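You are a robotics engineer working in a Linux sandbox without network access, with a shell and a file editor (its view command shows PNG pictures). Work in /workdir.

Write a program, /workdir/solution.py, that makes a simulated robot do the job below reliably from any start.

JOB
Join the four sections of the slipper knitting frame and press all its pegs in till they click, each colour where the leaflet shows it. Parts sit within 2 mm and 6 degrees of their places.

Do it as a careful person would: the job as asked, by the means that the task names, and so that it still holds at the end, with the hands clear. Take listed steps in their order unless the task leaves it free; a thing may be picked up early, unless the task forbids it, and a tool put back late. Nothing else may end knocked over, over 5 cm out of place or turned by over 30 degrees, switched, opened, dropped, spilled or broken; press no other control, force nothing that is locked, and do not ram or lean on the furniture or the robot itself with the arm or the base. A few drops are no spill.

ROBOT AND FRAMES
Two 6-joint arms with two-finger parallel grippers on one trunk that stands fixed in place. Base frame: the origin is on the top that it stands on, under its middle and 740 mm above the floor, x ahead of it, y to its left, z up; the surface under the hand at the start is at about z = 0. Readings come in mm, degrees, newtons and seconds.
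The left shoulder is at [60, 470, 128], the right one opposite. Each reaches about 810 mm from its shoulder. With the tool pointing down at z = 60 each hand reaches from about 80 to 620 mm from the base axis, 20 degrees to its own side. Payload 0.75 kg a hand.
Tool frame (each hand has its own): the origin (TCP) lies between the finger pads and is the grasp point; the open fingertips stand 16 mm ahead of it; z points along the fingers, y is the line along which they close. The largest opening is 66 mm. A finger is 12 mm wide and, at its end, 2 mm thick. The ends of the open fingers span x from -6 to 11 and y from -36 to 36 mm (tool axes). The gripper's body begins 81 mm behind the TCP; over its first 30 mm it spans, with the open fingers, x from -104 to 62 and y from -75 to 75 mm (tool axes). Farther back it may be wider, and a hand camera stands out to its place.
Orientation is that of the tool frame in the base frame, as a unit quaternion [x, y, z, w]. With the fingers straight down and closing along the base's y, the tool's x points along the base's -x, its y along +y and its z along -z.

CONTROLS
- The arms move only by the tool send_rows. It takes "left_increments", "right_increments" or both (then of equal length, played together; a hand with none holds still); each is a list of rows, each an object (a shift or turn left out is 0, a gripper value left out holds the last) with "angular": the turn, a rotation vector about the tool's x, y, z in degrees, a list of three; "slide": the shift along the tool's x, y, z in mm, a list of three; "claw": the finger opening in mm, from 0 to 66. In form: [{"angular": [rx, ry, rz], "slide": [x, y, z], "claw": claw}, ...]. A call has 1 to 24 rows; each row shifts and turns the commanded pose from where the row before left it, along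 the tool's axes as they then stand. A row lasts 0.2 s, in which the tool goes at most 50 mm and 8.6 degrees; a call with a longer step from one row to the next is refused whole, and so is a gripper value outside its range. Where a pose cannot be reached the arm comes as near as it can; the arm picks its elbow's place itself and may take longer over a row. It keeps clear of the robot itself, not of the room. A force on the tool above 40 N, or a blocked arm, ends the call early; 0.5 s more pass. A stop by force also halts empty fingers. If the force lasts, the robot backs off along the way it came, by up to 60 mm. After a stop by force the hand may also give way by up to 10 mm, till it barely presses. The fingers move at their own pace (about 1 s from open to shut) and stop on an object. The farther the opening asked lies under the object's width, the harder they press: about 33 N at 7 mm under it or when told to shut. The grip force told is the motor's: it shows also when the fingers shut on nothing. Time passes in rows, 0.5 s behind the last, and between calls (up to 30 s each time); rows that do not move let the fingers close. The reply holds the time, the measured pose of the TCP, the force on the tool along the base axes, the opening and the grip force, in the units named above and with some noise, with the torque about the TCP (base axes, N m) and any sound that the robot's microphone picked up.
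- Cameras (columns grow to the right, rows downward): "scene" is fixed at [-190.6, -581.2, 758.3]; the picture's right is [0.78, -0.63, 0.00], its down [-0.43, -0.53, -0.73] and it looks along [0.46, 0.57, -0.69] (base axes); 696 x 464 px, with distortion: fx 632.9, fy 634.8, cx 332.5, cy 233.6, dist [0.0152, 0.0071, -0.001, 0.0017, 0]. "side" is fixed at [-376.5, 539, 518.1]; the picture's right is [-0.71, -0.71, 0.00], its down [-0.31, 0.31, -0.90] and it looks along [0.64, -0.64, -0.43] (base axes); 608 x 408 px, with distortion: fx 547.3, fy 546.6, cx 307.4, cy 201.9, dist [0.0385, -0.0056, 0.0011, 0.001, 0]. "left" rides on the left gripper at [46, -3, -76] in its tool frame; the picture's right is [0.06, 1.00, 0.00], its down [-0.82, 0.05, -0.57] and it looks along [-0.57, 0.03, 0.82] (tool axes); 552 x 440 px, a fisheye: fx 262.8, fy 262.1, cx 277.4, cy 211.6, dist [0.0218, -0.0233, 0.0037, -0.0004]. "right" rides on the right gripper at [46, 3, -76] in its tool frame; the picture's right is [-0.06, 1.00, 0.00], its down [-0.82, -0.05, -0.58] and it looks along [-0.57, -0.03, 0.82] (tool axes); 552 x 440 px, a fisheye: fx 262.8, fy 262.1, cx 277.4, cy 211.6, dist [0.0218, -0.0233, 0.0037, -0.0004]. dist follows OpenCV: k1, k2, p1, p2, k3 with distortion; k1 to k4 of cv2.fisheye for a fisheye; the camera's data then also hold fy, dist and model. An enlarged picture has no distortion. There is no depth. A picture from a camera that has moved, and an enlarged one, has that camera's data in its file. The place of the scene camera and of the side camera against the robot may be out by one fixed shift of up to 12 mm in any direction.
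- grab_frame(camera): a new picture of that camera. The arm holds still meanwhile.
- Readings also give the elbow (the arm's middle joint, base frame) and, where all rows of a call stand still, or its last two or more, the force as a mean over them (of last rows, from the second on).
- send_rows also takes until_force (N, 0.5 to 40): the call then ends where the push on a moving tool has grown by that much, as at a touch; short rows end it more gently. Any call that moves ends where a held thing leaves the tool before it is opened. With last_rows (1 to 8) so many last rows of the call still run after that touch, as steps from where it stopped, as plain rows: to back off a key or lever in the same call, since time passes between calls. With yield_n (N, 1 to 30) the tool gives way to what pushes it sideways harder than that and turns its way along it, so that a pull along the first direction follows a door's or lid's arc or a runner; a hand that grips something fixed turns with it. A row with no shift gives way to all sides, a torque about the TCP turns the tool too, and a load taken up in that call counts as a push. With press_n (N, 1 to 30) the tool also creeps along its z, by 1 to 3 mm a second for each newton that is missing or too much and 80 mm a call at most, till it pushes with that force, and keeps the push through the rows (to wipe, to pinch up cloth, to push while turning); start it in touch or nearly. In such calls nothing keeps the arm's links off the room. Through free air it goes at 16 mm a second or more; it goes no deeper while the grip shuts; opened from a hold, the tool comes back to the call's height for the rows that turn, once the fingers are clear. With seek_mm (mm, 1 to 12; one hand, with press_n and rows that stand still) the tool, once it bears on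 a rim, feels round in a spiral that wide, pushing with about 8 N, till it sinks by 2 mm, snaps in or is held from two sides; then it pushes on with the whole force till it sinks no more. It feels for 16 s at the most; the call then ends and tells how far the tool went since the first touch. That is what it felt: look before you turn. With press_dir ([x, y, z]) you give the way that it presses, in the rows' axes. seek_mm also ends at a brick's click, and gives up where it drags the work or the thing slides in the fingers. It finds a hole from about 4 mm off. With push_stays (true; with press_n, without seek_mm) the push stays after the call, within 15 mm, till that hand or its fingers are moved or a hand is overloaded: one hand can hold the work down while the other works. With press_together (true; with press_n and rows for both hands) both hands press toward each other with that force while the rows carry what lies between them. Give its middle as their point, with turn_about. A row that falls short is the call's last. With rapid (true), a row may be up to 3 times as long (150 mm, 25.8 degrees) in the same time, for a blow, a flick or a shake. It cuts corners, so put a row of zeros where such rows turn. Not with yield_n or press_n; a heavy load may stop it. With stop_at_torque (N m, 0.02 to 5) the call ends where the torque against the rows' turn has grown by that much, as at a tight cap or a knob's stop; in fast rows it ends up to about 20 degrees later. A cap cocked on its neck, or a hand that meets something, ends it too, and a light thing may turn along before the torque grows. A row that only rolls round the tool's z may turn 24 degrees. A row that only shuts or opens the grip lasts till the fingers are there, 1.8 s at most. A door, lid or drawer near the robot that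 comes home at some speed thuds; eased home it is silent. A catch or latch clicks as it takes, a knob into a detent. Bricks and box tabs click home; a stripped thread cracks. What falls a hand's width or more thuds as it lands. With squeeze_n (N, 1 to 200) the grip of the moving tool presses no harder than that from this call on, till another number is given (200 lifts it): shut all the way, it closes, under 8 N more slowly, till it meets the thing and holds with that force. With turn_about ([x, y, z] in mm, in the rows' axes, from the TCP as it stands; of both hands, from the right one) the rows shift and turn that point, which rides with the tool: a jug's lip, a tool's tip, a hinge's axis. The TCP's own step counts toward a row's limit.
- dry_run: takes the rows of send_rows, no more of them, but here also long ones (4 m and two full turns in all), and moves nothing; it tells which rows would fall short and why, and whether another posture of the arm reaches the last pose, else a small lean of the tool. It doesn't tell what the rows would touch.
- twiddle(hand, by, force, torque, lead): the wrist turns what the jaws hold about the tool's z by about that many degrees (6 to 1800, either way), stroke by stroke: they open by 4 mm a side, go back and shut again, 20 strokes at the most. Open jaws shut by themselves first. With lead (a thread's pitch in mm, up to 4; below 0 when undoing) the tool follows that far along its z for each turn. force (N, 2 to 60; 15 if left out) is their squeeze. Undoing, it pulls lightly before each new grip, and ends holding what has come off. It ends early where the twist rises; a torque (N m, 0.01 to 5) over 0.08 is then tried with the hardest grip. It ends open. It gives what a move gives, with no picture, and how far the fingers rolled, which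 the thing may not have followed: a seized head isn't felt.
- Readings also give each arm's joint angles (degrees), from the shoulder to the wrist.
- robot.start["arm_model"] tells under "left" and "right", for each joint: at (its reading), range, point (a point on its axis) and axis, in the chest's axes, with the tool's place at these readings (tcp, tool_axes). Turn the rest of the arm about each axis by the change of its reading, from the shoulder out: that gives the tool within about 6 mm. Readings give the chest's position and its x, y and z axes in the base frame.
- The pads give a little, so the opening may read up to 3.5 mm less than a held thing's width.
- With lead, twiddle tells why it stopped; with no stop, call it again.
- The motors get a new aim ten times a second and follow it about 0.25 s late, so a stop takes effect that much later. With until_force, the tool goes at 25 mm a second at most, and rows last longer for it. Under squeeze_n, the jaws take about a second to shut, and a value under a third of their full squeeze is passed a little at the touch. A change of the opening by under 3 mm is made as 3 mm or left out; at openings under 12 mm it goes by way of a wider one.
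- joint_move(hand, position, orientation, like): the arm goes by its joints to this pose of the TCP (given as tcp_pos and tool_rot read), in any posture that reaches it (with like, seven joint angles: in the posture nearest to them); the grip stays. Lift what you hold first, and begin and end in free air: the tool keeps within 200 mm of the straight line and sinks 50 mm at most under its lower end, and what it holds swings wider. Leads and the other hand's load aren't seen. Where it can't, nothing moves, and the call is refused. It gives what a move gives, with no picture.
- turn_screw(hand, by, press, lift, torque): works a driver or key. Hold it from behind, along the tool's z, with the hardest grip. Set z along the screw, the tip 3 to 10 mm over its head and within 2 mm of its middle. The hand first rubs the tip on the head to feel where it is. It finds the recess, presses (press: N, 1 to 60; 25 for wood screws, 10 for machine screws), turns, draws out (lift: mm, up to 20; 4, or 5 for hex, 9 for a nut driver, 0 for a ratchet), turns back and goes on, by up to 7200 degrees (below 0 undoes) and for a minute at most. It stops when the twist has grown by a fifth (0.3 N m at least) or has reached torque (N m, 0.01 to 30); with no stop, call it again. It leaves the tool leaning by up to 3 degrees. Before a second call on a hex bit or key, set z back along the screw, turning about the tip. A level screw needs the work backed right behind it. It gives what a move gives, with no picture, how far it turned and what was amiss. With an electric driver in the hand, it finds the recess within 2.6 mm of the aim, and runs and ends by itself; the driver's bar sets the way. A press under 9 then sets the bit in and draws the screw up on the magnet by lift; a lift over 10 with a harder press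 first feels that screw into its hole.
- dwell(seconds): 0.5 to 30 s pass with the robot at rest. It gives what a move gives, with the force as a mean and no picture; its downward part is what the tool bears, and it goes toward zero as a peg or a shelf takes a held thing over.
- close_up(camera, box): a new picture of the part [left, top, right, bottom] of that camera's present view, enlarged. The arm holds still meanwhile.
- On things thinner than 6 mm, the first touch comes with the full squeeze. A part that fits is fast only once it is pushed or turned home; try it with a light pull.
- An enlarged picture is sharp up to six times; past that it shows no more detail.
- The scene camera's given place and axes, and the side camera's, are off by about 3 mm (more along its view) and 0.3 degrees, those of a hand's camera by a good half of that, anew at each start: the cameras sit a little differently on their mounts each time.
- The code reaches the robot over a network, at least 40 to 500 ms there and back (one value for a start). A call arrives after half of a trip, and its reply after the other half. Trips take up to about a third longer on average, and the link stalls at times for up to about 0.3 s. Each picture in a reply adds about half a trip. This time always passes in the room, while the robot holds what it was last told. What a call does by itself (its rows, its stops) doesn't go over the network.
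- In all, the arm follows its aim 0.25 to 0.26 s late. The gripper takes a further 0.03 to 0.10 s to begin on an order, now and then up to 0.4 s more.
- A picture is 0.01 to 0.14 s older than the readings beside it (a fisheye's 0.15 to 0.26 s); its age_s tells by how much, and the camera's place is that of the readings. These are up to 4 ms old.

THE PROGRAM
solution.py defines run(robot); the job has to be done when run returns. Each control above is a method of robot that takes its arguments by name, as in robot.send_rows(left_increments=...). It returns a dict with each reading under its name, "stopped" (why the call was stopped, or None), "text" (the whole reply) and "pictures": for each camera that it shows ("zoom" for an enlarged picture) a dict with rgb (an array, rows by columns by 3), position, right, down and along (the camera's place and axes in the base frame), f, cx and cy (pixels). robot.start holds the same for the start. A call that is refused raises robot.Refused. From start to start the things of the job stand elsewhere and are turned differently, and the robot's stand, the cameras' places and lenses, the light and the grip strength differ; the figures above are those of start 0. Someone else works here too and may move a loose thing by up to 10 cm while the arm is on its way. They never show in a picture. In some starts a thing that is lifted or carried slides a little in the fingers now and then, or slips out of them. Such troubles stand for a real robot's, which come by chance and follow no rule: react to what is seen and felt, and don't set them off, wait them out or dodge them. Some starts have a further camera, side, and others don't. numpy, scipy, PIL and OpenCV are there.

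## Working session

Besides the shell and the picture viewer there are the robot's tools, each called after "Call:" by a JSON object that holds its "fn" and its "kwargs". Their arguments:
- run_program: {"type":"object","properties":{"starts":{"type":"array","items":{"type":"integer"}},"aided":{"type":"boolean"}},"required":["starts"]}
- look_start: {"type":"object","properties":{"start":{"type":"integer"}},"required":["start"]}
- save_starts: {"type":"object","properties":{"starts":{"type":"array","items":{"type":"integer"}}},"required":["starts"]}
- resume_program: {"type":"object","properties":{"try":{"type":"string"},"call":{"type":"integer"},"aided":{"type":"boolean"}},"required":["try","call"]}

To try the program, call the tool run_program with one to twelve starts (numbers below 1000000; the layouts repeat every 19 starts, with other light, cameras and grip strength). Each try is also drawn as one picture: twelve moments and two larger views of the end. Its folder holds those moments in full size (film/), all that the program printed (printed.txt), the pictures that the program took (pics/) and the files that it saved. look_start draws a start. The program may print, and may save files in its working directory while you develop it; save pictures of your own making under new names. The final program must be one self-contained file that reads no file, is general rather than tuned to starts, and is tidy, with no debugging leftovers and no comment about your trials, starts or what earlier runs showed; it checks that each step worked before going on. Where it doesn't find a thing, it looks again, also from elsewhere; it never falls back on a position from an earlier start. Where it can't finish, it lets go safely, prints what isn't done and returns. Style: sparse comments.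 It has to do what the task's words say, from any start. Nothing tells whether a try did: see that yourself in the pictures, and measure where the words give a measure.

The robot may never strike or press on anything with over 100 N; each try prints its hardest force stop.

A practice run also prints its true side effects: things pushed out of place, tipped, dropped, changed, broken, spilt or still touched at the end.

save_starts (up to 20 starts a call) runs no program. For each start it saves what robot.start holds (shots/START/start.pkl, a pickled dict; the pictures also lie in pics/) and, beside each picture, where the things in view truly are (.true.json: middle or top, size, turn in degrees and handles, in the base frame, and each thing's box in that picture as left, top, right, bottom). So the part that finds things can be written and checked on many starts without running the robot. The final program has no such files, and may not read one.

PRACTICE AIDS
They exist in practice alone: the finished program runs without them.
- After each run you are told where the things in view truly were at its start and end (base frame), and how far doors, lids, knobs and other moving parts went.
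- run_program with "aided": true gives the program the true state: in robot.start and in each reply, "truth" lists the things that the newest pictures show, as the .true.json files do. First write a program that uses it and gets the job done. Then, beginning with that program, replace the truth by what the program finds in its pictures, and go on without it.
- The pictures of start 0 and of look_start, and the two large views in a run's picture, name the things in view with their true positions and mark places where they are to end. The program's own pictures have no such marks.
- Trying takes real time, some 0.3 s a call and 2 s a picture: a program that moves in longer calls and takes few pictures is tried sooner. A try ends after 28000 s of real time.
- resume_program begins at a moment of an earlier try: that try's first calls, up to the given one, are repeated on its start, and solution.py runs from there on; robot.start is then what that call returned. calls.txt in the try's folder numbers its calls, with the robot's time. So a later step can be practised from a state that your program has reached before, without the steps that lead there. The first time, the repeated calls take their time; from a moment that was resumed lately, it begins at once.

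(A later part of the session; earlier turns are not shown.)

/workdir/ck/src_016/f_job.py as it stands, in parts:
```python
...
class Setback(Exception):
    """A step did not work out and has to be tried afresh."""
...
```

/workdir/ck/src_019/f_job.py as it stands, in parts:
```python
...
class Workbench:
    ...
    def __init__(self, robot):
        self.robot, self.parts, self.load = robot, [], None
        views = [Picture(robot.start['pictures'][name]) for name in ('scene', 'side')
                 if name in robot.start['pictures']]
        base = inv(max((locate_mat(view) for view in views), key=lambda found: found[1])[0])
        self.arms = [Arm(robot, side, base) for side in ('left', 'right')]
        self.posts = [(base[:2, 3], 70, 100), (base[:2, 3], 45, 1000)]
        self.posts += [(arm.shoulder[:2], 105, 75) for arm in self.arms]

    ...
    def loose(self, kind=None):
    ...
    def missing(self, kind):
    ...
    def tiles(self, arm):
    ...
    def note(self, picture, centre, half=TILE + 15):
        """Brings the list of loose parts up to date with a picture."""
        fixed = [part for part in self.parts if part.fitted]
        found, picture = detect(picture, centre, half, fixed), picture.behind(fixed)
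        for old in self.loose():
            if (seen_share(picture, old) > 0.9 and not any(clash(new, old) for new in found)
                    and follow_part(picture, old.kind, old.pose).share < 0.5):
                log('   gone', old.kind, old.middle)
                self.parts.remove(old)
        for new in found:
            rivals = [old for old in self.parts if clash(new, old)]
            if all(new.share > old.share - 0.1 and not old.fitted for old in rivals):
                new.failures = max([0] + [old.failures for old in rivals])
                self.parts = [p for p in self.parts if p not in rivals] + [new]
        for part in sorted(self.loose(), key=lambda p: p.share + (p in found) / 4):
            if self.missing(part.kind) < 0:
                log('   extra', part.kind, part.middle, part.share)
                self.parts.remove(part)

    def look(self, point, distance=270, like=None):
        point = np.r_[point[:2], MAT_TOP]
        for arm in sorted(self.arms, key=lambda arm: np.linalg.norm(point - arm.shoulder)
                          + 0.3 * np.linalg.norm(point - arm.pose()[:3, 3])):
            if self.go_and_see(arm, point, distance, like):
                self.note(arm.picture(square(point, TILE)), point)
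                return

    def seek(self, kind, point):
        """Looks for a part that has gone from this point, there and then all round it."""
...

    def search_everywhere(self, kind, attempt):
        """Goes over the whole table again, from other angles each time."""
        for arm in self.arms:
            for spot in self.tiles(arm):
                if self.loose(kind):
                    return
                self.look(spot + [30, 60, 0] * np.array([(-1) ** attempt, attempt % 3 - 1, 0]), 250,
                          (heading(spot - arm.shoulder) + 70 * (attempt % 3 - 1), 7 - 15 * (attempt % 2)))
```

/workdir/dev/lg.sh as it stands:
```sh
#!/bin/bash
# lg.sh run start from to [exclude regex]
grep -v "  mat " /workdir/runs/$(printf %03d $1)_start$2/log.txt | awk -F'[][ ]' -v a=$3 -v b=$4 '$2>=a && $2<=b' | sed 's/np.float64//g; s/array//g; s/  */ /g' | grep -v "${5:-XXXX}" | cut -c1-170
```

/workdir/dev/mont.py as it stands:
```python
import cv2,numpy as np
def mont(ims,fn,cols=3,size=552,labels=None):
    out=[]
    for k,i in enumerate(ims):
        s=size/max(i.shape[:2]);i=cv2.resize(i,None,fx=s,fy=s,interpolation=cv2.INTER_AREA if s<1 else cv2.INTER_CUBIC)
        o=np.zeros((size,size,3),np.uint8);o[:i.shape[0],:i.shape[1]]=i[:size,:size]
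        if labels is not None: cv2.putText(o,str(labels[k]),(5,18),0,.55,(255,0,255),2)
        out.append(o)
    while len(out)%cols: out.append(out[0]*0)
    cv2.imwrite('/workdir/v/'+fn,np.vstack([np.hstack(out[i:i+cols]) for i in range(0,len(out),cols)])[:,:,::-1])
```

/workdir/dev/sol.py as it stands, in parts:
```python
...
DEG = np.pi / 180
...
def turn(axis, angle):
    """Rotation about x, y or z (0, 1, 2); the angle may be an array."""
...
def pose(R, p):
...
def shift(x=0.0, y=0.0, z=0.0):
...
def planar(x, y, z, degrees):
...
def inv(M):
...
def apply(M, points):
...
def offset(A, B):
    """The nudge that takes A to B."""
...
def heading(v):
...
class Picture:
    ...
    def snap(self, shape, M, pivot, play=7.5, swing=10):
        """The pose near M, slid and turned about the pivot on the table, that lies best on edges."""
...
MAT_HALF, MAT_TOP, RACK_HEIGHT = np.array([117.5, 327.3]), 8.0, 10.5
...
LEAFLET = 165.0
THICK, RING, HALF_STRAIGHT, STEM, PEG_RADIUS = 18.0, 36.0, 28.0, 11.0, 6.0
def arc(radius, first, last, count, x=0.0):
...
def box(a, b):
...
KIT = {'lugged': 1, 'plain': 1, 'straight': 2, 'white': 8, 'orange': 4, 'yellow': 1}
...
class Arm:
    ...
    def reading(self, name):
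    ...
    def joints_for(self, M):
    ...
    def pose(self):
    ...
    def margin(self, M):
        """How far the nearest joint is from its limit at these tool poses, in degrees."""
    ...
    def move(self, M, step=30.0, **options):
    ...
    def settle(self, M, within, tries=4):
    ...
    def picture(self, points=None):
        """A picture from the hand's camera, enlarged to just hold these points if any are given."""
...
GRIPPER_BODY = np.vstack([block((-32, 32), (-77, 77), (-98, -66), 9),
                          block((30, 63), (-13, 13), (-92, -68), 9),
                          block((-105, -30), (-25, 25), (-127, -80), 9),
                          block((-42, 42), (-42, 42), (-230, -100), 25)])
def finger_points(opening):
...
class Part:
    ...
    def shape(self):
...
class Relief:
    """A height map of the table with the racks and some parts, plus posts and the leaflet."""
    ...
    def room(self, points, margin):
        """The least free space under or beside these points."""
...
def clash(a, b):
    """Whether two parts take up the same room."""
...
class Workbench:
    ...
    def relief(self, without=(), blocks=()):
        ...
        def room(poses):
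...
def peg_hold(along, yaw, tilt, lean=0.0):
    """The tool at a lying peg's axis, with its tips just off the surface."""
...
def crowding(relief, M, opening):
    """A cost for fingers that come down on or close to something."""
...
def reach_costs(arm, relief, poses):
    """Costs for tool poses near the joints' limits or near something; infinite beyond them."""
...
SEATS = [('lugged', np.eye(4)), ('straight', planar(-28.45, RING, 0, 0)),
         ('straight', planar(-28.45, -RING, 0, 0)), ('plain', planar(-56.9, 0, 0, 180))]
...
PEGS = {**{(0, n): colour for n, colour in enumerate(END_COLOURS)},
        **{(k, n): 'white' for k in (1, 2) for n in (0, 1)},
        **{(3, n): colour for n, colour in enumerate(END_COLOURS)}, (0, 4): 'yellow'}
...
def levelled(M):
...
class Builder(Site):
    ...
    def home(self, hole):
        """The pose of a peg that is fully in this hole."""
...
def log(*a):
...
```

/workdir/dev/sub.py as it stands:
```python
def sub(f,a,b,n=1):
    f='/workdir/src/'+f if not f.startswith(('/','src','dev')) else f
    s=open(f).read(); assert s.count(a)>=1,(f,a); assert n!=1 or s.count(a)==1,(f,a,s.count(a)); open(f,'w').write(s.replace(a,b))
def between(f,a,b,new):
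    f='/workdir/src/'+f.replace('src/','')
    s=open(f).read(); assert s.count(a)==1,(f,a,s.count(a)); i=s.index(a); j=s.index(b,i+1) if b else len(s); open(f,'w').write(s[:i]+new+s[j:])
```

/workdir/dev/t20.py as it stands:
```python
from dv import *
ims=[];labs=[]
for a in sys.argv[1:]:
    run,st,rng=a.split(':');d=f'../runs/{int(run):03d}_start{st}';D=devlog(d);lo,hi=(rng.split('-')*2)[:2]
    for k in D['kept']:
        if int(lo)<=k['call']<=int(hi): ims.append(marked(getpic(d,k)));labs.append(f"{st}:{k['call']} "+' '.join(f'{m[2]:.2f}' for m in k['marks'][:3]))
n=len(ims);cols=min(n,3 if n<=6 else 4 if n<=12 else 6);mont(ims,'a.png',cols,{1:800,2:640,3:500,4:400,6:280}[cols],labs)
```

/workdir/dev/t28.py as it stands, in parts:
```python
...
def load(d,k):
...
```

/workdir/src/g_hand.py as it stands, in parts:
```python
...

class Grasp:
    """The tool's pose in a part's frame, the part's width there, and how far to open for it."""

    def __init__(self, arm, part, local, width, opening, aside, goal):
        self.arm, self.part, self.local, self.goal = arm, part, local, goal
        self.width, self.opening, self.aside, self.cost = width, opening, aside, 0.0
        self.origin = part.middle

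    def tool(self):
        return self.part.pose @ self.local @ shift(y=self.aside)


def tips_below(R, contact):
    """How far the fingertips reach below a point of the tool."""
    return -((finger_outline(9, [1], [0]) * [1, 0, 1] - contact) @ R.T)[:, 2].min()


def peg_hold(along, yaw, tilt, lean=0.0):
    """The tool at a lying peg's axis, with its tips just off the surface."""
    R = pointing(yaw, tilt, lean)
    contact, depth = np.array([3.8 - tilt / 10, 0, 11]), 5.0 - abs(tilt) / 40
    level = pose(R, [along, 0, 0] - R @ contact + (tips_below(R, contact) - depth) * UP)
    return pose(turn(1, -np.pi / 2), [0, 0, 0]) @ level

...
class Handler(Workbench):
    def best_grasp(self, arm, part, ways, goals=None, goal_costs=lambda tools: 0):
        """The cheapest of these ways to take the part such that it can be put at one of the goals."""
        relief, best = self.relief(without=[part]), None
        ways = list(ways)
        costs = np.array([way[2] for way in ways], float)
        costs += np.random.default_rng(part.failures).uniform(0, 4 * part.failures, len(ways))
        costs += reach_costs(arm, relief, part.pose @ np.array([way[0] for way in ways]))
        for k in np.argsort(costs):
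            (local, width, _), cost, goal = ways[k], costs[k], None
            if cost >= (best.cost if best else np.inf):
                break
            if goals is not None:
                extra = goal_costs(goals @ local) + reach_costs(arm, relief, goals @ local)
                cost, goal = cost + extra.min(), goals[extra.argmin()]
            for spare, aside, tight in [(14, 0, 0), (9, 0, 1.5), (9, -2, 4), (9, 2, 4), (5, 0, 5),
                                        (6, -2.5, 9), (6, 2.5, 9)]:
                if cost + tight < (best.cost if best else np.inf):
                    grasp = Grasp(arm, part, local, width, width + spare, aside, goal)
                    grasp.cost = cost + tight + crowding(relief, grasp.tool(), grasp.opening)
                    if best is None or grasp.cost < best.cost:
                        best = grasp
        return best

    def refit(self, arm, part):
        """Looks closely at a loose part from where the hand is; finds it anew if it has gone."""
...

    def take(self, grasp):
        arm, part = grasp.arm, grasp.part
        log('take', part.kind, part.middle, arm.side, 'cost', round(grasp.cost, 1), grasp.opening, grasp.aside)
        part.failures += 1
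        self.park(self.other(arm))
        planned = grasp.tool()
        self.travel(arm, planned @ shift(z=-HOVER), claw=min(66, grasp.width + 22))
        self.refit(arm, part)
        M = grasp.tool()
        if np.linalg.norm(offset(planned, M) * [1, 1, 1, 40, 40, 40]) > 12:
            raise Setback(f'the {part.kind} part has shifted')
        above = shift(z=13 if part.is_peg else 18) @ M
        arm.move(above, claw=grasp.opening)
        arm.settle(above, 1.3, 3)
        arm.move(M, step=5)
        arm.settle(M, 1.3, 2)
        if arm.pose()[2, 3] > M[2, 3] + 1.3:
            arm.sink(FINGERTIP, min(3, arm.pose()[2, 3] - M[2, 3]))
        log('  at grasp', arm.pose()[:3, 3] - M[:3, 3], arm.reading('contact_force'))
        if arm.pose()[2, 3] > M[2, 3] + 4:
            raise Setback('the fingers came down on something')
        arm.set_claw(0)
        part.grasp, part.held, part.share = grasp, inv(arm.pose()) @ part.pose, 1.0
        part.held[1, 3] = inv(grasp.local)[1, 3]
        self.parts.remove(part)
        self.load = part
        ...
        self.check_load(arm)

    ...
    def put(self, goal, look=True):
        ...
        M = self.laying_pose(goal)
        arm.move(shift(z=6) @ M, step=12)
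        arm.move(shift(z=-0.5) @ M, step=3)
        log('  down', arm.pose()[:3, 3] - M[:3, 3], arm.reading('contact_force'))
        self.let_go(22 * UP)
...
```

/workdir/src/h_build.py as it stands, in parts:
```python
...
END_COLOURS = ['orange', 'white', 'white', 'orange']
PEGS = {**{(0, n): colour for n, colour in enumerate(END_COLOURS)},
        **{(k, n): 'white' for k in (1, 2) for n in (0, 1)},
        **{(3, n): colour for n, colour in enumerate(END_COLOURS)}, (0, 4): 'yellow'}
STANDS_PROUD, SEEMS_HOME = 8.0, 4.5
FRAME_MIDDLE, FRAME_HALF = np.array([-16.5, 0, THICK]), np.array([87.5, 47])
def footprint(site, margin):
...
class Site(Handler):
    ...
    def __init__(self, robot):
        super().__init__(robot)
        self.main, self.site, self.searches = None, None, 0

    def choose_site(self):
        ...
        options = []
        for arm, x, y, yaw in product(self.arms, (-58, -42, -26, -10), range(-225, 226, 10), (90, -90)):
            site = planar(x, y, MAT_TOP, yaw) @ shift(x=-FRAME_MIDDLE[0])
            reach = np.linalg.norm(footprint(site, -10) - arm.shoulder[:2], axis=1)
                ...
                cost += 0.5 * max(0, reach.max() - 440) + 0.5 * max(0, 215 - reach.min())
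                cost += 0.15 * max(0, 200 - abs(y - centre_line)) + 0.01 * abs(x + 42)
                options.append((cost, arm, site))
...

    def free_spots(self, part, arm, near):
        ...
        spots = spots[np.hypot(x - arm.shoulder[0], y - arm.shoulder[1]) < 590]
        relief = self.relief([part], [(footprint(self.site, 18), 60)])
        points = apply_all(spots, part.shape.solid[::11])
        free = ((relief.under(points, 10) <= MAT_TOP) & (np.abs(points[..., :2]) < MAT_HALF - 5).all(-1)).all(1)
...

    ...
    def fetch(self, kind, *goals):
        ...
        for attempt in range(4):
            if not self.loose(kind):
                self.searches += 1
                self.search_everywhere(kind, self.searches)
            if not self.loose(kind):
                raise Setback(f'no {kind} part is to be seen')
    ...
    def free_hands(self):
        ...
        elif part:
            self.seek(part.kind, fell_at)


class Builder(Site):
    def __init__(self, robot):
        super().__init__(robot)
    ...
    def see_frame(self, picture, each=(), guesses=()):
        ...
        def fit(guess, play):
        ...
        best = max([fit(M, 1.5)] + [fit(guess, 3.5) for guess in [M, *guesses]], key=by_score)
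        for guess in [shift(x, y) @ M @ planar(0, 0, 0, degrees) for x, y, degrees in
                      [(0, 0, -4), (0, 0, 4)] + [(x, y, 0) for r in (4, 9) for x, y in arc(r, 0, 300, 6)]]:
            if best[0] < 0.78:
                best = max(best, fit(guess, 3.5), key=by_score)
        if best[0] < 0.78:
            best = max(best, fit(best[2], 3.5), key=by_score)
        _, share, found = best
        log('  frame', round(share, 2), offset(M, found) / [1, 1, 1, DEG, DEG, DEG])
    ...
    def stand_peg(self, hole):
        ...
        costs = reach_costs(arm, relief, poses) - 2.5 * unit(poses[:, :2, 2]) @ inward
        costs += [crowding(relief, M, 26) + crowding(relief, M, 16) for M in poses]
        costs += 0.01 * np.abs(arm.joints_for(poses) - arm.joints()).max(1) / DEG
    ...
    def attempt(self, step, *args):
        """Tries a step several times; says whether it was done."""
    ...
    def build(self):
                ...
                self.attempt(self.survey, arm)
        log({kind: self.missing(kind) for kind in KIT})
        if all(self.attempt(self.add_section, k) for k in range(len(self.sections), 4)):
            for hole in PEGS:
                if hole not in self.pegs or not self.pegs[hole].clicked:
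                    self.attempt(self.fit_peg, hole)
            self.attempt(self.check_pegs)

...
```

View /workdir/v/a.png

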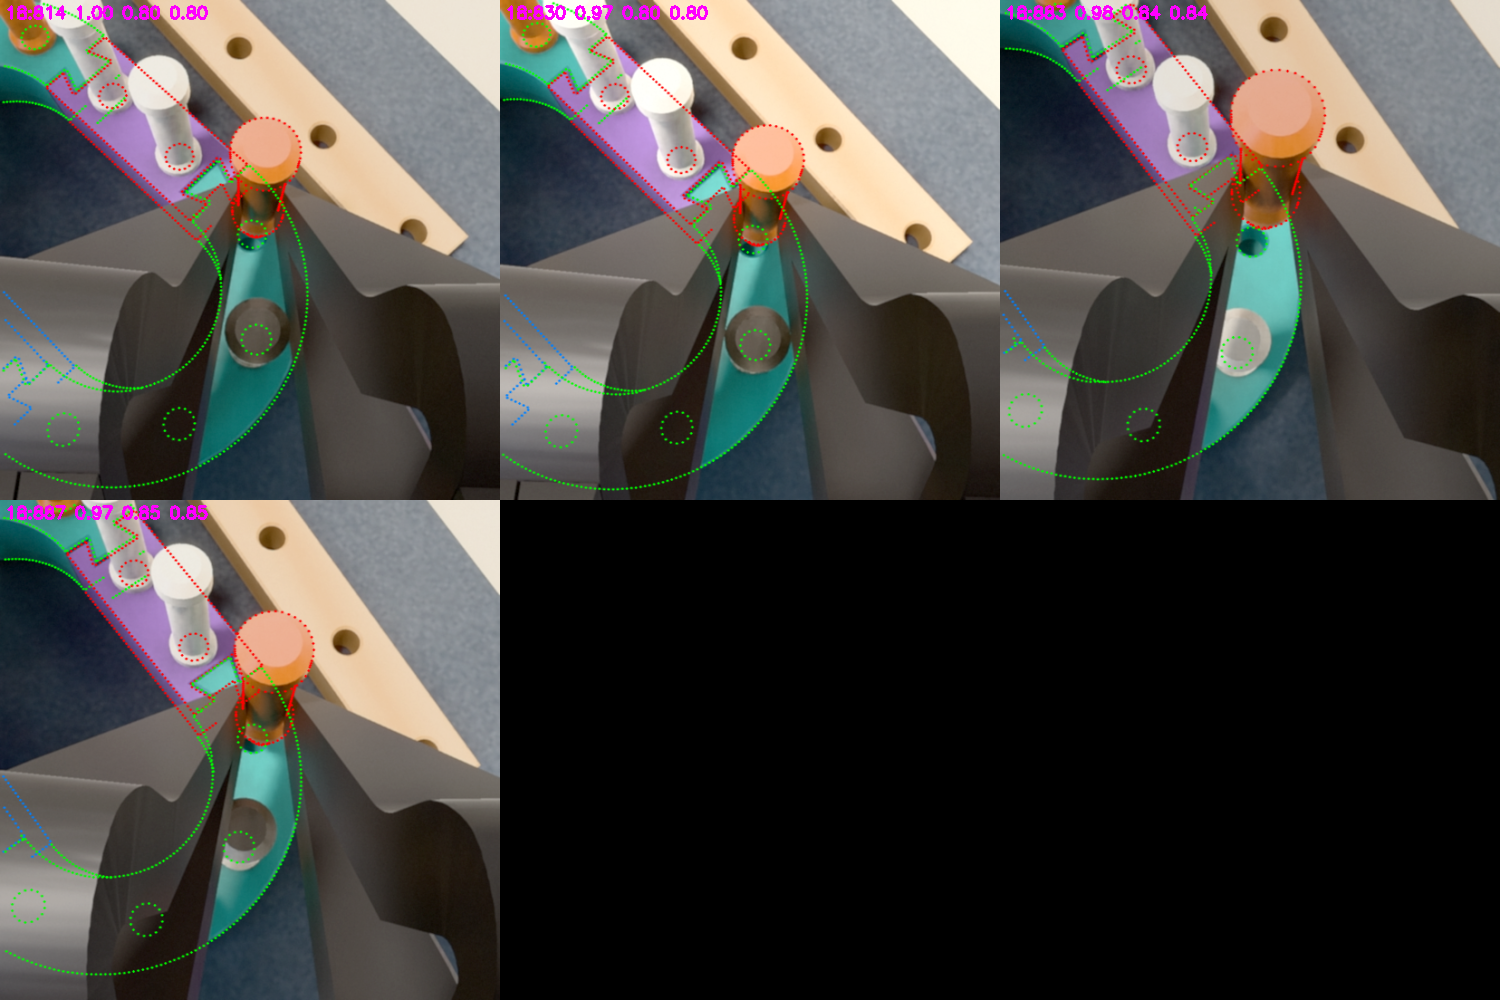

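```bash
cd /workdir/dev; grep -h "spin" ../runs/01[89]_start*/log.txt | awk '{print $NF}' | sort -n | awk '{a[NR]=$1} END{print NR, a[int(NR*.5)],a[int(NR*.8)],a[int(NR*.9)],a[int(NR*.95)],a[NR]}'; for f in ../runs/01[89]_start*/log.txt; do echo $f $(grep " site " $f | tail -1 | cut -d' ' -f4-) ':' $(grep "spin" $f | awk '{print $NF}'); done; cat > t32.py <<'E'
from dv import *
job,_,_=pickle.load(open('../runs/019_start18/ck_0792.pkl','rb'));arm=job.main;hole=(3,3)
print(arm.shoulder,job.home(hole)[:3,3],job.site[:3,3])
held=inv(peg_hold(26.8,180,-45));relief=job.relief()
spins = pose(turn(2, np.arange(0, 360, 10) * DEG), np.zeros(3))
poses = shift(z=5) @ levelled(job.home(hole)) @ spins @ inv(held)
rc=reach_costs(arm,relief,poses)
for k,M in enumerate(poses): print(k*10,round(heading(M[:,2])),rc[k].round(1),arm.margin(M).round(0),arm.joints_for(M)/DEG,round(crowding(relief,M,26),1),round(crowding(relief,M,16),1),relief.room(apply(M,finger_points(9)),0).round(1),relief.room(apply(M,GRIPPER_BODY),5).round(1))
E
python t32.py
```

```text
167 -0.9 0.0 0.7 1.6 18.7
../runs/018_start10/log.txt :
../runs/018_start11/log.txt left [-26. 241.5] 90.0 cost 12.16 :
../runs/018_start12/log.txt left [-42. 221.5] 90.0 cost 0.0 : -1.4 -1.9 0.3 -1.0 -1.4 -1.6 -1.7 -0.2 -1.1 -0.9 0.4 -0.5 -0.7
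../runs/018_start13/log.txt :
../runs/018_start14/log.txt left [-42. 221.5] 90.0 cost 18.0 : -0.7 -0.8 0.9 -0.7 -1.7 -0.9 -1.7 -1.5 -1.5 -1.1 1.2 -0.6 -1.0
../runs/018_start15/log.txt left [-26. 181.5] 90.0 cost 12.87992746885144 : -1.0 -1.5 -1.3 -0.8 -1.0 -1.5 1.7 0.0 -1.5 -1.0 0.8 3.9 -1.4
../runs/018_start3/log.txt left [-42. 191.5] 90.0 cost 12.0 : -1.4 -1.2 -1.2 -0.5 -1.5 -1.1 -1.2 -0.8 -1.3 -1.6 0.7 0.3 -1.4 -0.9
../runs/018_start4/log.txt left [-58. 211.5] 90.0 cost 12.16 : -1.5 -1.6 0.0 -0.7 -0.6 -1.0 -1.1 -1.3 -1.3 -1.3 0.5 0.8 -0.5 -1.4
../runs/018_start5/log.txt left [-26. 241.5] 90.0 cost 24.16 : -0.9 -1.6 -0.8 -0.4 -1.2 -0.9 1.7 -0.5 -1.3 -1.7 0.8 3.4 -1.5 -1.6 -0.8 -0.7 -0.8 -1.4 0.5
../runs/018_start6/log.txt :
../runs/018_start7/log.txt left [-42. 131.5] 90.0 cost 18.0 : -0.8 -0.7 0.2 -0.8 -1.2 -1.4 -1.7 -0.9 -1.6 -1.6
../runs/018_start9/log.txt :
../runs/019_start10/log.txt left [-10. 211.5] 90.0 cost 0.32 :
../runs/019_start13/log.txt left [-26. 231.5] 90.0 cost 12.16 : -0.9 -0.8 0.6 -0.9 -1.4 -1.0 0.7 0.4 -1.6 -1.1 -0.0 1.6 -1.1
../runs/019_start17/log.txt left [-42. 211.5] 90.0 cost 18.0 : -0.7 -1.5 0.5 -0.8 -1.6 -1.6 -1.7 -0.6 -1.3 -0.9 -0.0 0.0 -1.5
../runs/019_start18/log.txt left [-10. 161.5] 90.0 cost 6.32 : -1.5 -1.4 -0.3 -0.6 -0.8 -0.4 1.7 0.8 -1.3 -1.2 1.3 12.4 12.7 15.8 18.7 -1.1
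../runs/019_start6/log.txt left [-42. 231.5] 90.0 cost 0.0 : -1.5 -1.4 -1.3 -0.7 -0.8 -1.5 -1.0 0.4 -1.6 -1.5 0.5 0.6 -1.3
../runs/019_start9/log.txt left [-42. 111.5] 90.0 cost 18.0 : -0.5 -0.5 -0.9 -1.1 -1.1 -1.5 -0.7 -0.7 -1.2 -0.8 -0.8 0.3 -0.5 -1.5 -0.3 -0.4
[-205.17  412.83  127.61] [25.32 97.32 15.14] [-13.32 163.9    8.  ]
0 -85 2.8 15.0 [-36.24   6.1  133.61 -79.09  32.59 -59.98] 0.0 37.0 -6.3 7.0
10 -75 inf 5.0 [-40.41   3.51 137.36 -90.6   23.45 -59.3 ] 37.0 37.0 -9.8 -4.7
20 -65 inf -4.0 [ -45.67    1.72  139.87 -109.42   14.12  -52.01] 37.0 37.0 -9.8 -4.7
30 -55 inf -27.0 [ -51.66    0.95  140.95 -161.75    6.95  -11.67] 37.0 37.0 -9.8 -4.7
40 -45 inf -7.0 [-57.78   1.3  140.5  122.35  10.79  52.16] 37.0 37.0 -7.3 1.2
50 -35 inf 2.0 [-63.4    2.72 138.55  96.53  19.86  66.22] 37.0 31.7 10.1 1.2
60 -25 0.6 11.0 [-68.04   5.03 135.28  83.16  29.14  68.44] 37.0 0.0 10.1 13.1
70 -15 0.4 20.0 [-71.49   7.99 130.92  73.53  37.99  67.72] 37.0 4.0 10.1 13.1
80 -5 0.4 28.0 [-73.77  11.37 125.71  65.7   46.34  65.99] 37.0 37.0 7.8 13.1
90 5 0.0 36.0 [-75.01  15.02 119.86  59.03  54.29  63.8 ] 37.0 37.0 -7.3 18.8
100 15 0.0 44.0 [-75.36  18.8  113.55  53.22  61.93  61.33] 37.0 37.0 -13.3 23.2
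110 25 0.0 43.0 [-75.    22.66 106.95  48.04  69.3   58.58] 37.0 37.0 -9.8 23.2
120 35 0.0 39.0 [-74.06  26.51 100.17  43.35  76.45  55.55] 12.0 37.0 -9.8 23.2
130 45 0.0 36.0 [-72.67  30.32  93.32  39.    83.36  52.2 ] 0.0 37.0 -9.8 23.2
140 55 0.0 30.0 [-70.92  34.03  86.53  34.85  90.02  48.45] 0.0 37.0 -9.8 23.2
150 65 0.0 24.0 [-68.88  37.59  79.9   30.76  96.36  44.24] 37.0 37.0 -9.8 23.2
160 75 1.0 18.0 [-66.62  40.95  73.59  26.61 102.28  39.5 ] 37.0 37.0 -9.8 23.2
170 85 2.9 12.0 [-64.18  44.02  67.77  22.25 107.66  34.12] 37.0 37.0 -13.3 23.2
180 95 inf 8.0 [-61.61  46.68  62.67  17.56 112.32  28.03] 37.0 37.0 -7.3 23.2
190 105 inf 4.0 [-58.95  48.81  58.56  12.46 116.04  21.21] 37.0 37.0 10.1 23.2
200 115 inf 1.0 [-56.23  50.25  55.76   6.94 118.55  13.73] 37.0 3.1 10.1 23.2
210 125 inf 0.0 [-53.48  50.88  54.54   1.12 119.63   5.81] 14.2 0.0 10.1 23.2
220 135 inf 1.0 [-50.72  50.6   55.06  -4.75 119.17  -2.19] 4.0 0.0 10.1 23.2
230 145 inf 3.0 [-47.98  49.47  57.23 -10.41 117.21  -9.9 ] 0.0 0.0 10.1 10.0
240 155 inf 6.0 [-45.29  47.59  60.84 -15.69 113.95 -17.01] 0.0 0.0 10.1 -1.7
250 165 inf 10.0 [-42.68  45.11  65.57 -20.54 109.63 -23.4 ] 0.0 0.0 10.1 -8.1
260 175 inf 15.0 [-40.19  42.19  71.13 -25.02 104.51 -29.06] 0.0 0.0 10.1 -9.1
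270 -175 inf 21.0 [-37.85  38.93  77.26 -29.24  98.77 -34.06] 0.0 0.0 10.1 -9.1
280 -165 inf 27.0 [-35.71  35.43  83.78 -33.34  92.58 -38.48] 4.0 0.0 10.1 -8.0
290 -155 inf 34.0 [-33.83  31.76  90.52 -37.44  86.02 -42.41] 31.7 0.0 10.1 -1.4
300 -145 1.5 38.0 [-32.28  27.98  97.35 -41.69  79.19 -45.92] 37.0 10.3 10.1 10.4
310 -135 0.0 42.0 [-31.15  24.13 104.17 -46.22  72.12 -49.08] 37.0 37.0 -0.7 23.2
320 -125 0.0 46.0 [-30.54  20.27 110.87 -51.18  64.82 -51.93] 37.0 37.0 -9.8 19.0
330 -115 0.5 39.0 [-30.58  16.45 117.31 -56.7   57.28 -54.52] 37.0 37.0 -9.8 12.7
340 -105 0.5 31.0 [-31.44  12.74 123.37 -62.99  49.45 -56.83] 37.0 37.0 -9.8 12.7
350 -95 0.5 23.0 [-33.27   9.24 128.87 -70.29  41.24 -58.77] 0.0 37.0 -9.8 12.7
```

```bash
cd /workdir/dev; for f in ../runs/01[89]_start*; do python - $f <<'E'
from dv import *
c=sorted(glob.glob(sys.argv[1]+'/ck_*.pkl'))
if len(c)>1:
    job,_,_=pickle.load(open(c[1],'rb'));print(sys.argv[1][-11:],job.arms[0].shoulder,job.arms[1].shoulder)
E
done; cat > t33.py <<'E'
from dv import *
job,_,_=pickle.load(open('../runs/019_start18/ck_0792.pkl','rb'));arm=job.main
spins = pose(turn(2, np.arange(0, 360, 10) * DEG), np.zeros(3))
def worst(site,order,tilt=-45):
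    secs=[Part(k,site@S) for k,S in SEATS];parts=list(secs);out=[]
    for hole in order:
        s=secs[hole[0]];home=s.pose@shift(*s.shape.holes[hole[1]],THICK-STEM)
        relief=Relief(parts,job.posts,LEAFLET)
        held=inv(peg_hold(26.8 if hole!=(0,4) else 22.5,180,tilt))
        poses=shift(z=5)@levelled(home)@spins@inv(held)
        c=reach_costs(arm,relief,poses)
        for k in np.where(np.isfinite(c))[0]: c[k]+=max(crowding(relief,poses[k],o) for o in (9,17,26))
        out.append(np.sort(c)[1]);parts.append(Part(PEGS[hole],home))
    return np.array(out)
if __name__=='__main__':
    A=list(PEGS);B=[(0,0),(0,3),(0,1),(0,2),(1,0),(1,1),(2,0),(2,1),(3,0),(3,3),(3,1),(3,2),(0,4)];C=A[:8]+[(3,3),(3,2),(3,1),(3,0),(0,4)]
    for x,y in [(-10,161),(-42,161),(-42,211),(-58,161),(-42,110)]:
        site=planar(x,y,MAT_TOP,90)@shift(x=16.5)
        for o in (A,B,C): print(x,y,worst(site,o).round(0))
E
python t33.py
```

```text
018_start11 [-220.42  449.23  127.52] [-214.94 -490.75  127.9 ]
018_start12 [-215.26  465.27  128.58] [-215.87 -474.73  127.43]
018_start14 [-219.53  467.85  128.83] [-215.18 -472.14  127.25]
018_start15 [-255.62  438.1   128.05] [-279.24 -501.6   128.18]
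/018_start3 [-261.19  413.37  127.56] [-258.85 -526.63  128.86]
/018_start4 [-266.1   435.74  127.97] [-270.99 -504.25  128.02]
/018_start5 [-259.62  418.29  127.74] [-258.35 -521.71  127.94]
/018_start7 [-241.56  370.95  128.62] [-255.42 -568.95  127.26]
019_start10 [-273.8   423.66  127.95] [-274.32 -516.34  127.96]
019_start13 [-214.17  475.05  127.42] [-228.74 -464.83  128.4 ]
019_start17 [-213.78  452.78  128.32] [-212.18 -487.21  127.55]
019_start18 [-205.17  412.83  127.61] [-201.13 -527.16  128.35]
/019_start6 [-273.46  462.46  127.79] [-270.4  -477.53  128.7 ]
/019_start9 [-213.04  358.68  127.44] [-206.12 -581.29  127.95]
-10 161 [ 0.  0.  0.  0.  0.  0.  0.  0.  0.  0.  0. 37.  0.]
-10 161 [ 0.  0.  0.  4.  0.  0.  0.  0.  0.  0.  0. 37.  0.]
-10 161 [0. 0. 0. 0. 0. 0. 0. 0. 0. 0. 0. 0. 0.]
-42 161 [0. 0. 0. 0. 0. 0. 0. 0. 0. 0. 0. 1. 0.]
-42 161 [ 0.  0.  0.  6.  0.  0.  0.  0.  0.  0.  0. 37.  0.]
-42 161 [0. 0. 0. 0. 0. 0. 0. 0. 0. 0. 0. 0. 0.]
-42 211 [0. 0. 0. 0. 0. 0. 0. 0. 0. 0. 0. 0. 0.]
-42 211 [ 0.  0.  0. 37.  0.  0.  0.  0.  0.  0.  0.  2.  0.]
-42 211 [0. 0. 0. 0. 0. 0. 0. 0. 0. 0. 0. 0. 0.]
-58 161 [0. 0. 0. 0. 0. 0. 0. 0. 0. 1. 0. 0. 0.]
-58 161 [ 0.  0.  0.  9.  0.  0.  0.  0.  0.  0.  1. 14.  0.]
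-58 161 [0. 0. 0. 0. 0. 0. 0. 0. 0. 0. 0. 0. 0.]
-42 110 [0. 0. 0. 0. 0. 1. 0. 0. 1. 0. 0. 2. 0.]
-42 110 [ 0.  0.  0.  4.  0.  1.  0.  0.  1.  0.  0. 37.  0.]
-42 110 [0. 0. 0. 0. 0. 1. 0. 0. 0. 0. 0. 4. 0.]
```

```bash
cd /workdir/dev; cat > t34.py <<'E'
from t33 import *
def order(site,key):
    def pos(h): return apply(site@SEATS[h[0]][1],np.r_[SHAPES[SEATS[h[0]][0]].holes[h[1]],0])
    step=lambda h: 3 if h==(0,4) else [0,1,1,2][h[0]]
    return sorted(PEGS,key=lambda h:(step(h),-key(pos(h))))
for x,y,yaw in [(-10,161,90),(-10,211,90),(-26,241,90),(-42,211,90),(-58,161,90),(-58,231,90),(-42,110,90),(-26,110,90),(-42,211,-90),(-26,161,-90)]:
    site=planar(x,y,MAT_TOP,yaw)@shift(x=16.5)
    print(x,y,yaw,*[worst(site,o).round(0).astype(int) for o in (list(PEGS),order(site,lambda p:np.linalg.norm((p-arm.shoulder)[:2])),order(site,lambda p:p[0]))])
E
python t34.py
```

```text
-10 161 90 [ 0  0  0  0  0  0  0  0  0  0  0 37  0] [ 0  0  0  4  0 11  0  4  0 37  0  0  0] [0 0 0 0 0 0 0 0 0 0 0 0 0]
-10 211 90 [ 0  0  0  0  0  0  0  0  0  0  0 37  0] [ 0  0  0  0  0 11  0  4  0 37  0  0  0] [0 0 0 0 0 0 0 0 0 0 0 0 0]
-26 241 90 [0 0 0 0 0 0 0 0 0 0 0 2 0] [0 0 0 0 0 4 0 6 0 2 0 0 0] [0 0 0 0 0 0 0 0 0 0 0 0 0]
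-42 211 90 [0 0 0 0 0 0 0 0 0 0 0 0 0] [ 0  0  0 37  0  4  0  4  0  0  0  0  0] [0 0 0 0 0 0 0 0 0 0 0 0 0]
-58 161 90 [0 0 0 0 0 0 0 0 0 1 0 0 0] [0 0 0 9 0 4 0 4 0 0 0 0 0] [0 0 0 0 0 0 0 0 0 0 0 0 0]
-58 231 90 [0 0 0 0 0 0 0 0 0 0 0 0 0] [ 0  0  0 37  0  4  0  9  0  0  0  0  0] [0 0 0 0 0 0 0 0 0 0 0 0 0]
-42 110 90 [0 0 0 0 0 1 0 0 1 0 0 2 0] [0 0 0 4 0 4 0 4 0 2 0 4 0] [0 0 0 0 0 0 0 1 0 0 0 4 0]
-26 110 90 [0 0 0 0 0 0 0 0 0 0 0 5 0] [0 0 0 3 0 4 0 4 0 5 0 4 0] [0 0 0 0 0 0 0 0 0 0 0 4 0]
-42 211 -90 [ 0  0  0  0  0  0  0  0  0  0  0 37  0] [ 0  0  0  0  0  0  0  0  0  0  0 37  0] [ 0  0  0  0  0  0  0  0  0  0  0 37  0]
-26 161 -90 [0 0 0 0 0 0 0 0 0 0 0 1 0] [0 0 0 0 0 0 0 0 0 0 0 5 0] [0 0 0 0 0 0 0 0 0 0 0 1 0]
```

```bash
cd /workdir; cat > /tmp/e.py <<'E'
from sub import *
sub('h_build.py','''        for arm, x, y, yaw in product(self.arms, (-58, -42, -26, -10), range(-225, 226, 10), (90, -90)):
            site = planar(x, y, MAT_TOP, yaw) @ shift(x=-FRAME_MIDDLE[0])''','''        for arm, x, y in product(self.arms, (-58, -42, -26, -10), range(-225, 226, 10)):
            site = planar(x, y, MAT_TOP, 90 * np.sign(arm.shoulder[1])) @ shift(x=-FRAME_MIDDLE[0])''')
sub('h_build.py','''cost += 0.15 * max(0, 200 - abs(y - centre_line)) + 0.01 * abs(x + 42)''','''cost += 0.15 * max(0, 200 - abs(y - centre_line)) + 0.1 * abs(x + 42)''')
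sub('h_build.py','''costs += [crowding(relief, M, 26) + crowding(relief, M, 16) for M in poses]''','''costs += [sum(crowding(relief, M, opening) for opening in (9, 17, 25)) for M in poses]''')
sub('h_build.py','''            for hole in PEGS:
                if hole not in self.pegs or not self.pegs[hole].clicked:
                    self.attempt(self.fit_peg, hole)
''','''            # Within a step the far holes come first, so that the hand need not reach over pegs.
            for hole in [hole for step in PEG_STEPS for hole in sorted(step, key=lambda h: -self.home(h)[0, 3])]:
                if hole not in self.pegs or not self.pegs[hole].clicked:
                    self.attempt(self.fit_peg, hole)
''')
sub('h_build.py','''PEGS = {**{(0, n): colour for n, colour in enumerate(END_COLOURS)},
        **{(k, n): 'white' for k in (1, 2) for n in (0, 1)},
        **{(3, n): colour for n, colour in enumerate(END_COLOURS)}, (0, 4): 'yellow'}
''','''PEG_STEPS = [{(0, n): colour for n, colour in enumerate(END_COLOURS)},
             {(k, n): 'white' for k in (1, 2) for n in (0, 1)},
             {(3, n): colour for n, colour in enumerate(END_COLOURS)},
             {(0, 4): 'yellow'}]
PEGS = {hole: colour for step in PEG_STEPS for hole, colour in step.items()}
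''')
E
PYTHONPATH=dev python /tmp/e.py; ./build.sh; cd dev; ./lg.sh 19 17 700 745 'frame \| lugged \| plain \| straight \|miss' | cut -c1-150; python t20.py 19:17:700-735
```

```text
[700 1190] push [-0.48 1.69 -2.28] [-0.5 0.7 5.3] None
[701 1192] push [-2.25 2.39 -3.55] [-0.7 2.3 12.2] None
[702 1194] push [-2.44 2.56 -7.51] [-1. 1.5 15.2] snap
[703 1195] == checkpoint 
[703 1195] STEP fit_peg ((3, 1),)
[703 1195] take white [ 42.68 -340.41 6.27] right cost 12.1 21.2 -2
[707 1206] refit white [((0.97), (-0.4), ([-0.81, 2.02, -0.47]))]
[714 1216] SETBACK stopped in row 3 (right hand): the force on the tool passed its limit at 45 N (the readings are from after the stop); the commanded
[718 1224] joined [([ 1.29, 0.93, -0.07, -0.01, 0.19, -1.5 ]), ([ 0.11, 0.64, -0.31, 0.02, -0.24, -1.6 ]), ([-0.29, -1.69, 0.1 , 0.18, -0.3 , 0.23])]
[718 1224] STEP fit_peg ((3, 1),)
[718 1224] take white [ 85.1 123.38 16.01] left cost 12.7 16.2 0
[720 1235] refit white [((1.0), (0.9), ([-0.15, -1.24, -0.95]))]
[723 1240] at grasp [ 0.47 -0.7 -0.01] [-1. 0.6 -1.8]
[725 1243] opening 5.8 33.1
[726 1243] in hand white 0.5 [-1.19 2.35 0.47 -0.01 0.76 4.34]
[726 1243] SETBACK the white part sits badly in the fingers
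[732 1260] down [-0.41 0.95 2.66] [-4.8 4.6 0.6]
[736 1264] refit white [((1.0), (0.9), ([-1.1 , -0.07, 0.96]))]
[738 1267] joined [([ 1.36, 0.99, -0.08, -0.01, 0.2 , -1.55]), ([ 0.27, 0.79, -0.3 , 0.02, -0.23, -1.69]), ([-0.32, -1.72, 0.11, 0.19, -0.31, -0.05])]
[738 1267] STEP fit_peg ((3, 1),)
[738 1267] take white [82.46 36.92 14.96] left cost 3.0 26.2 0
[741 1276] refit white [((0.89), (-0.3), ([-0.87, 0.1 , -1.2 ]))]
```

View /workdir/v/a.png

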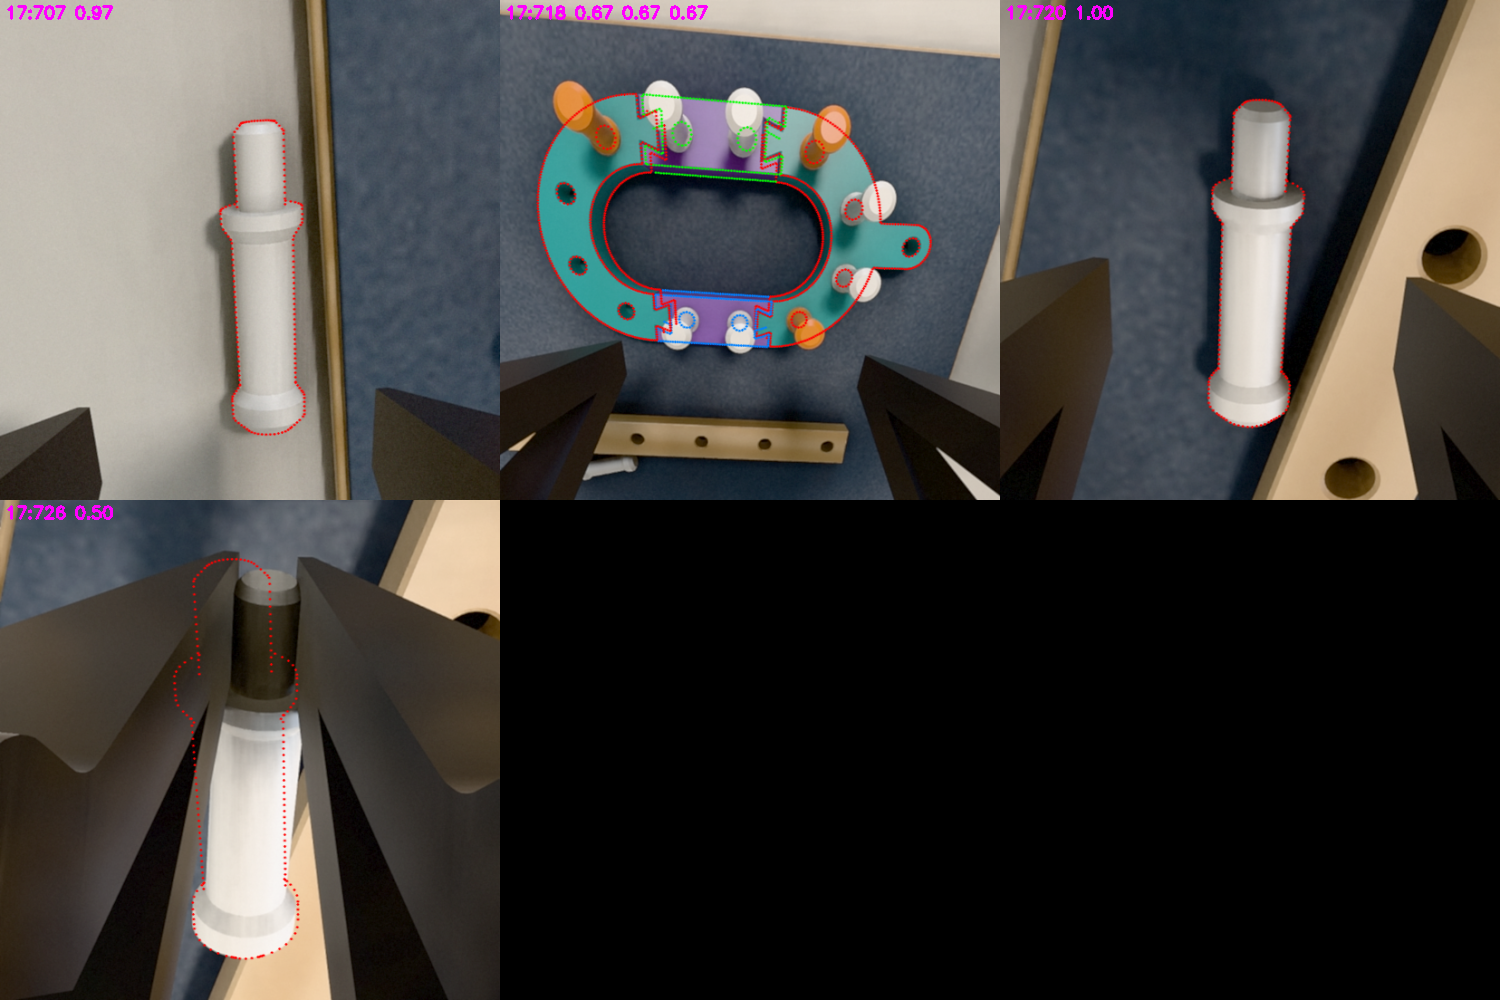

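```bash
cd /workdir; cat > /tmp/e.py <<'E'
from sub import *
between('g_hand.py','class Grasp:','def tips_below','''class Grasp:
    """The tool's pose in a part's frame, the part's width there, and how far to open for it."""

    def __init__(self, arm, part, local, width, goal):
        self.arm, self.part, self.local, self.width, self.goal = arm, part, local, width, goal
        self.opening, self.aside, self.cost, self.origin = width, 0, 0.0, part.middle

    def tool(self):
        return self.part.pose @ self.local @ shift(y=self.aside)

    def choose_opening(self, relief):
        """Opens less, or keeps to one side, where the fingers have little room; gives the cost."""
        best = np.inf
        for spare, aside, cost in [(14, 0, 0), (9, 0, 1.5), (9, -2, 4), (9, 2, 4), (5, 0, 5),
                                   (6, -2.5, 9), (6, 2.5, 9)]:
            if cost < best:
                cost += crowding(relief, self.part.pose @ self.local @ shift(y=aside), self.width + spare)
                if cost < best:
                    best, self.opening, self.aside = cost, self.width + spare, aside
        return best


''')
between('g_hand.py','''            for spare, aside, tight in [(14''','''        return best

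    def refit''','''            if cost < (best.cost if best else np.inf):
                grasp = Grasp(arm, part, local, width, goal)
                grasp.cost = cost + grasp.choose_opening(relief)
                best = grasp if best is None or grasp.cost < best.cost else best
''')
sub('g_hand.py','''        M = grasp.tool()
        if np.linalg.norm(offset(planned, M) * [1, 1, 1, 40, 40, 40]) > 12:
            raise Setback(f'the {part.kind} part has shifted')
''','''        if np.linalg.norm(offset(planned, grasp.tool()) * [1, 1, 1, 40, 40, 40]) > 12:
            raise Setback(f'the {part.kind} part has shifted')
        grasp.choose_opening(self.relief(without=[part]))
        M = grasp.tool()
''')
sub('g_hand.py','''        arm.move(M, step=5)
        arm.settle(M, 1.3, 2)
''','''        self.lower(arm, M, 5)
        arm.settle(M, 1.3, 2)
''')
sub('g_hand.py','''        arm.move(shift(z=6) @ M, step=12)
        arm.move(shift(z=-0.5) @ M, step=3)
''','''        self.lower(arm, shift(z=7) @ M, 12)
        self.lower(arm, shift(z=-0.5) @ M, 3)
''')
sub('g_hand.py','''    def take(self, grasp):''','''    def lower(self, arm, M, step):
        arm.move(M, step)
        if arm.pose()[2, 3] > M[2, 3] + 4.5 and arm.reading('contact_force')[2] > 9:
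            self.bumped = M[:3, 3]
            raise Setback('something is in the way')

    def take(self, grasp):''')
sub('f_job.py','''        self.robot, self.parts, self.load = robot, [], None
''','''        self.robot, self.parts, self.load, self.bumped, self.searches = robot, [], None, None, 0
''')
sub('h_build.py','''self.main, self.site, self.searches = None, None, 0''','''self.main = self.site = None''')
sub('h_build.py','''        relief = self.relief([part], [(footprint(self.site, 18), 60)])
''','''        blocks = [footprint(self.site, 18)] + ([] if self.bumped is None else [box(45, 45) + self.bumped[:2]])
        relief = self.relief([part], [(corners, 60) for corners in blocks])
''')
sub('h_build.py','''            self.seek(part.kind, fell_at)
''','''            self.seek(part.kind, fell_at)
        if self.bumped is not None:
            self.look(self.bumped)
            self.bumped = None
''')
sub('h_build.py','''            if not self.loose(kind):
                self.searches += 1
                self.search_everywhere(kind, self.searches)
''','''            self.search_until(lambda: self.loose(kind))
''')
between('f_job.py','    def search_everywhere',None,'''    def search_until(self, found):
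        """Goes over the whole table again, from other angles each time."""
        n = self.searches = self.searches + (not found())
        for arm in self.arms:
            for spot in self.tiles(arm):
                if found():
                    return
                self.look(spot + [30 * (-1) ** n, 60 * (n % 3 - 1), 0], 250,
                          (heading(spot - arm.shoulder) + 70 * (n % 3 - 1), 7 - 15 * (n % 2)))
''')
sub('h_build.py','''        log({kind: self.missing(kind) for kind in KIT})
''','''        log({kind: self.missing(kind) for kind in KIT})
        if self.site is None:
            self.attempt(self.search_until, lambda: not any(map(self.missing, KIT)))
''')
between('f_job.py','''        for new in found:
            rivals''','''    def look(self''','''        newcomers = [new for new in found if not any(clash(new, old) for old in self.parts)]
        for new in found:
            rivals = [old for old in self.parts if clash(new, old)]
            if all(new.share > old.share - 0.1 and not old.fitted for old in rivals):
                new.failures = max([0] + [old.failures for old in rivals])
                self.parts = [p for p in self.parts if p not in rivals] + [new]

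        def belief(part):
            moved = any(new.kind == part.kind and np.linalg.norm(new.middle - part.middle) < 115
                        for new in newcomers)
            return part.share + (0.25 if part in found else -0.12 * moved)

        for part in sorted(self.loose(), key=belief):
            if self.missing(part.kind) < 0:
                log('   extra', part.kind, part.middle, part.share)
                self.parts.remove(part)

''')
sub('h_build.py','''        for guess in [shift(x, y) @ M @ planar(0, 0, 0, degrees) for x, y, degrees in
                      [(0, 0, -4), (0, 0, 4)] + [(x, y, 0) for r in (4, 9) for x, y in arc(r, 0, 300, 6)]]:
            if best[0] < 0.78:
                best = max(best, fit(guess, 3.5), key=by_score)
        if best[0] < 0.78:
            best = max(best, fit(best[2], 3.5), key=by_score)
''','''        pivot = apply((each or self.sections)[-1].pose, (each or self.sections)[-1].shape.middle)
        for x, y in [(0, 0)] + arc(12, 0, 300, 6):
            if best[0] < (0.65 if x else 0.8):
                best = max(best, fit(picture.snap(whole, shift(x, y) @ M, pivot, 7, 6), 2), key=by_score)
''')
E
PYTHONPATH=dev python /tmp/e.py; ./build.sh; cat dev/t21.py
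```

```text
from dv import *
import time,sol
# see_frame again on recorded pictures, from perturbed starts
sol.log=lambda *a:None
def state(d,call):
    f=[f for f in sorted(glob.glob(d+'/ck_*.pkl')) if int(f[-8:-4])<=call][-1]
    return pickle.load(open(f,'rb'))[0]
rng=np.random.default_rng(0);ims=[];labs=[]
for a in sys.argv[1:]:
    run,st,r=a.split(':');d=f'../runs/{int(run):03d}_start{st}';D=devlog(d);lo,hi=(r.split('-')*2)[:2]
    for k in D['kept']:
        secs=[m for m in k['marks'] if m[0] in('lugged','plain','straight')]
        if not(int(lo)<=k['call']<=int(hi)) or len(secs)<4: continue
        p=getpic(d,k);res=[];t=time.time()
        for n in range(6):
            job=state(d,k['call']);arm=job.main;arm.reply=dict(arm.reply,**{arm.side+'_opening':k['opening']})
            if n==0: arm.mask_fingers(p)
            M0=job.sections[0].pose.copy()
            job.load=Part(k['marks'][0][0],p.camera@k['marks'][0][1]) if k['opening']<15 else None
            if n: job.move_frame(job.sections,M0@planar(*rng.normal(0,1.5,2),0,rng.normal(0,1.5))@inv(M0))
            ok=job.see_frame(p,[job.sections[0]])
            res.append(np.r_[apply(job.sections[0].pose,[62,0,18]),heading(job.sections[0].pose[:,0]),job.sections[0].share])
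        if np.ptp(res,axis=0)[:2].max()>0.5: print(np.array(res))
        res=np.array(res);old=p.camera@secs[0][1]
        print(st,k['call'],'old',apply(old,[62,0,18]),'new',np.median(res,0),'ptp',np.ptp(res,axis=0),round((time.time()-t)/6,2))
        fr=job.with_pegs(job.sections);ims.append(draw(p.behind([job.load] if job.load else []),[(Joined(fr,fr,np.eye(4)@job.sections[0].pose),job.sections[0].pose)]));labs.append(f'{st}:{k["call"]}')
ims=ims[:12];n=len(ims);cols=min(n,3 if n<=6 else 4);mont(ims,'a.png',cols,{1:800,2:640,3:500,4:400}[cols],labs)
```

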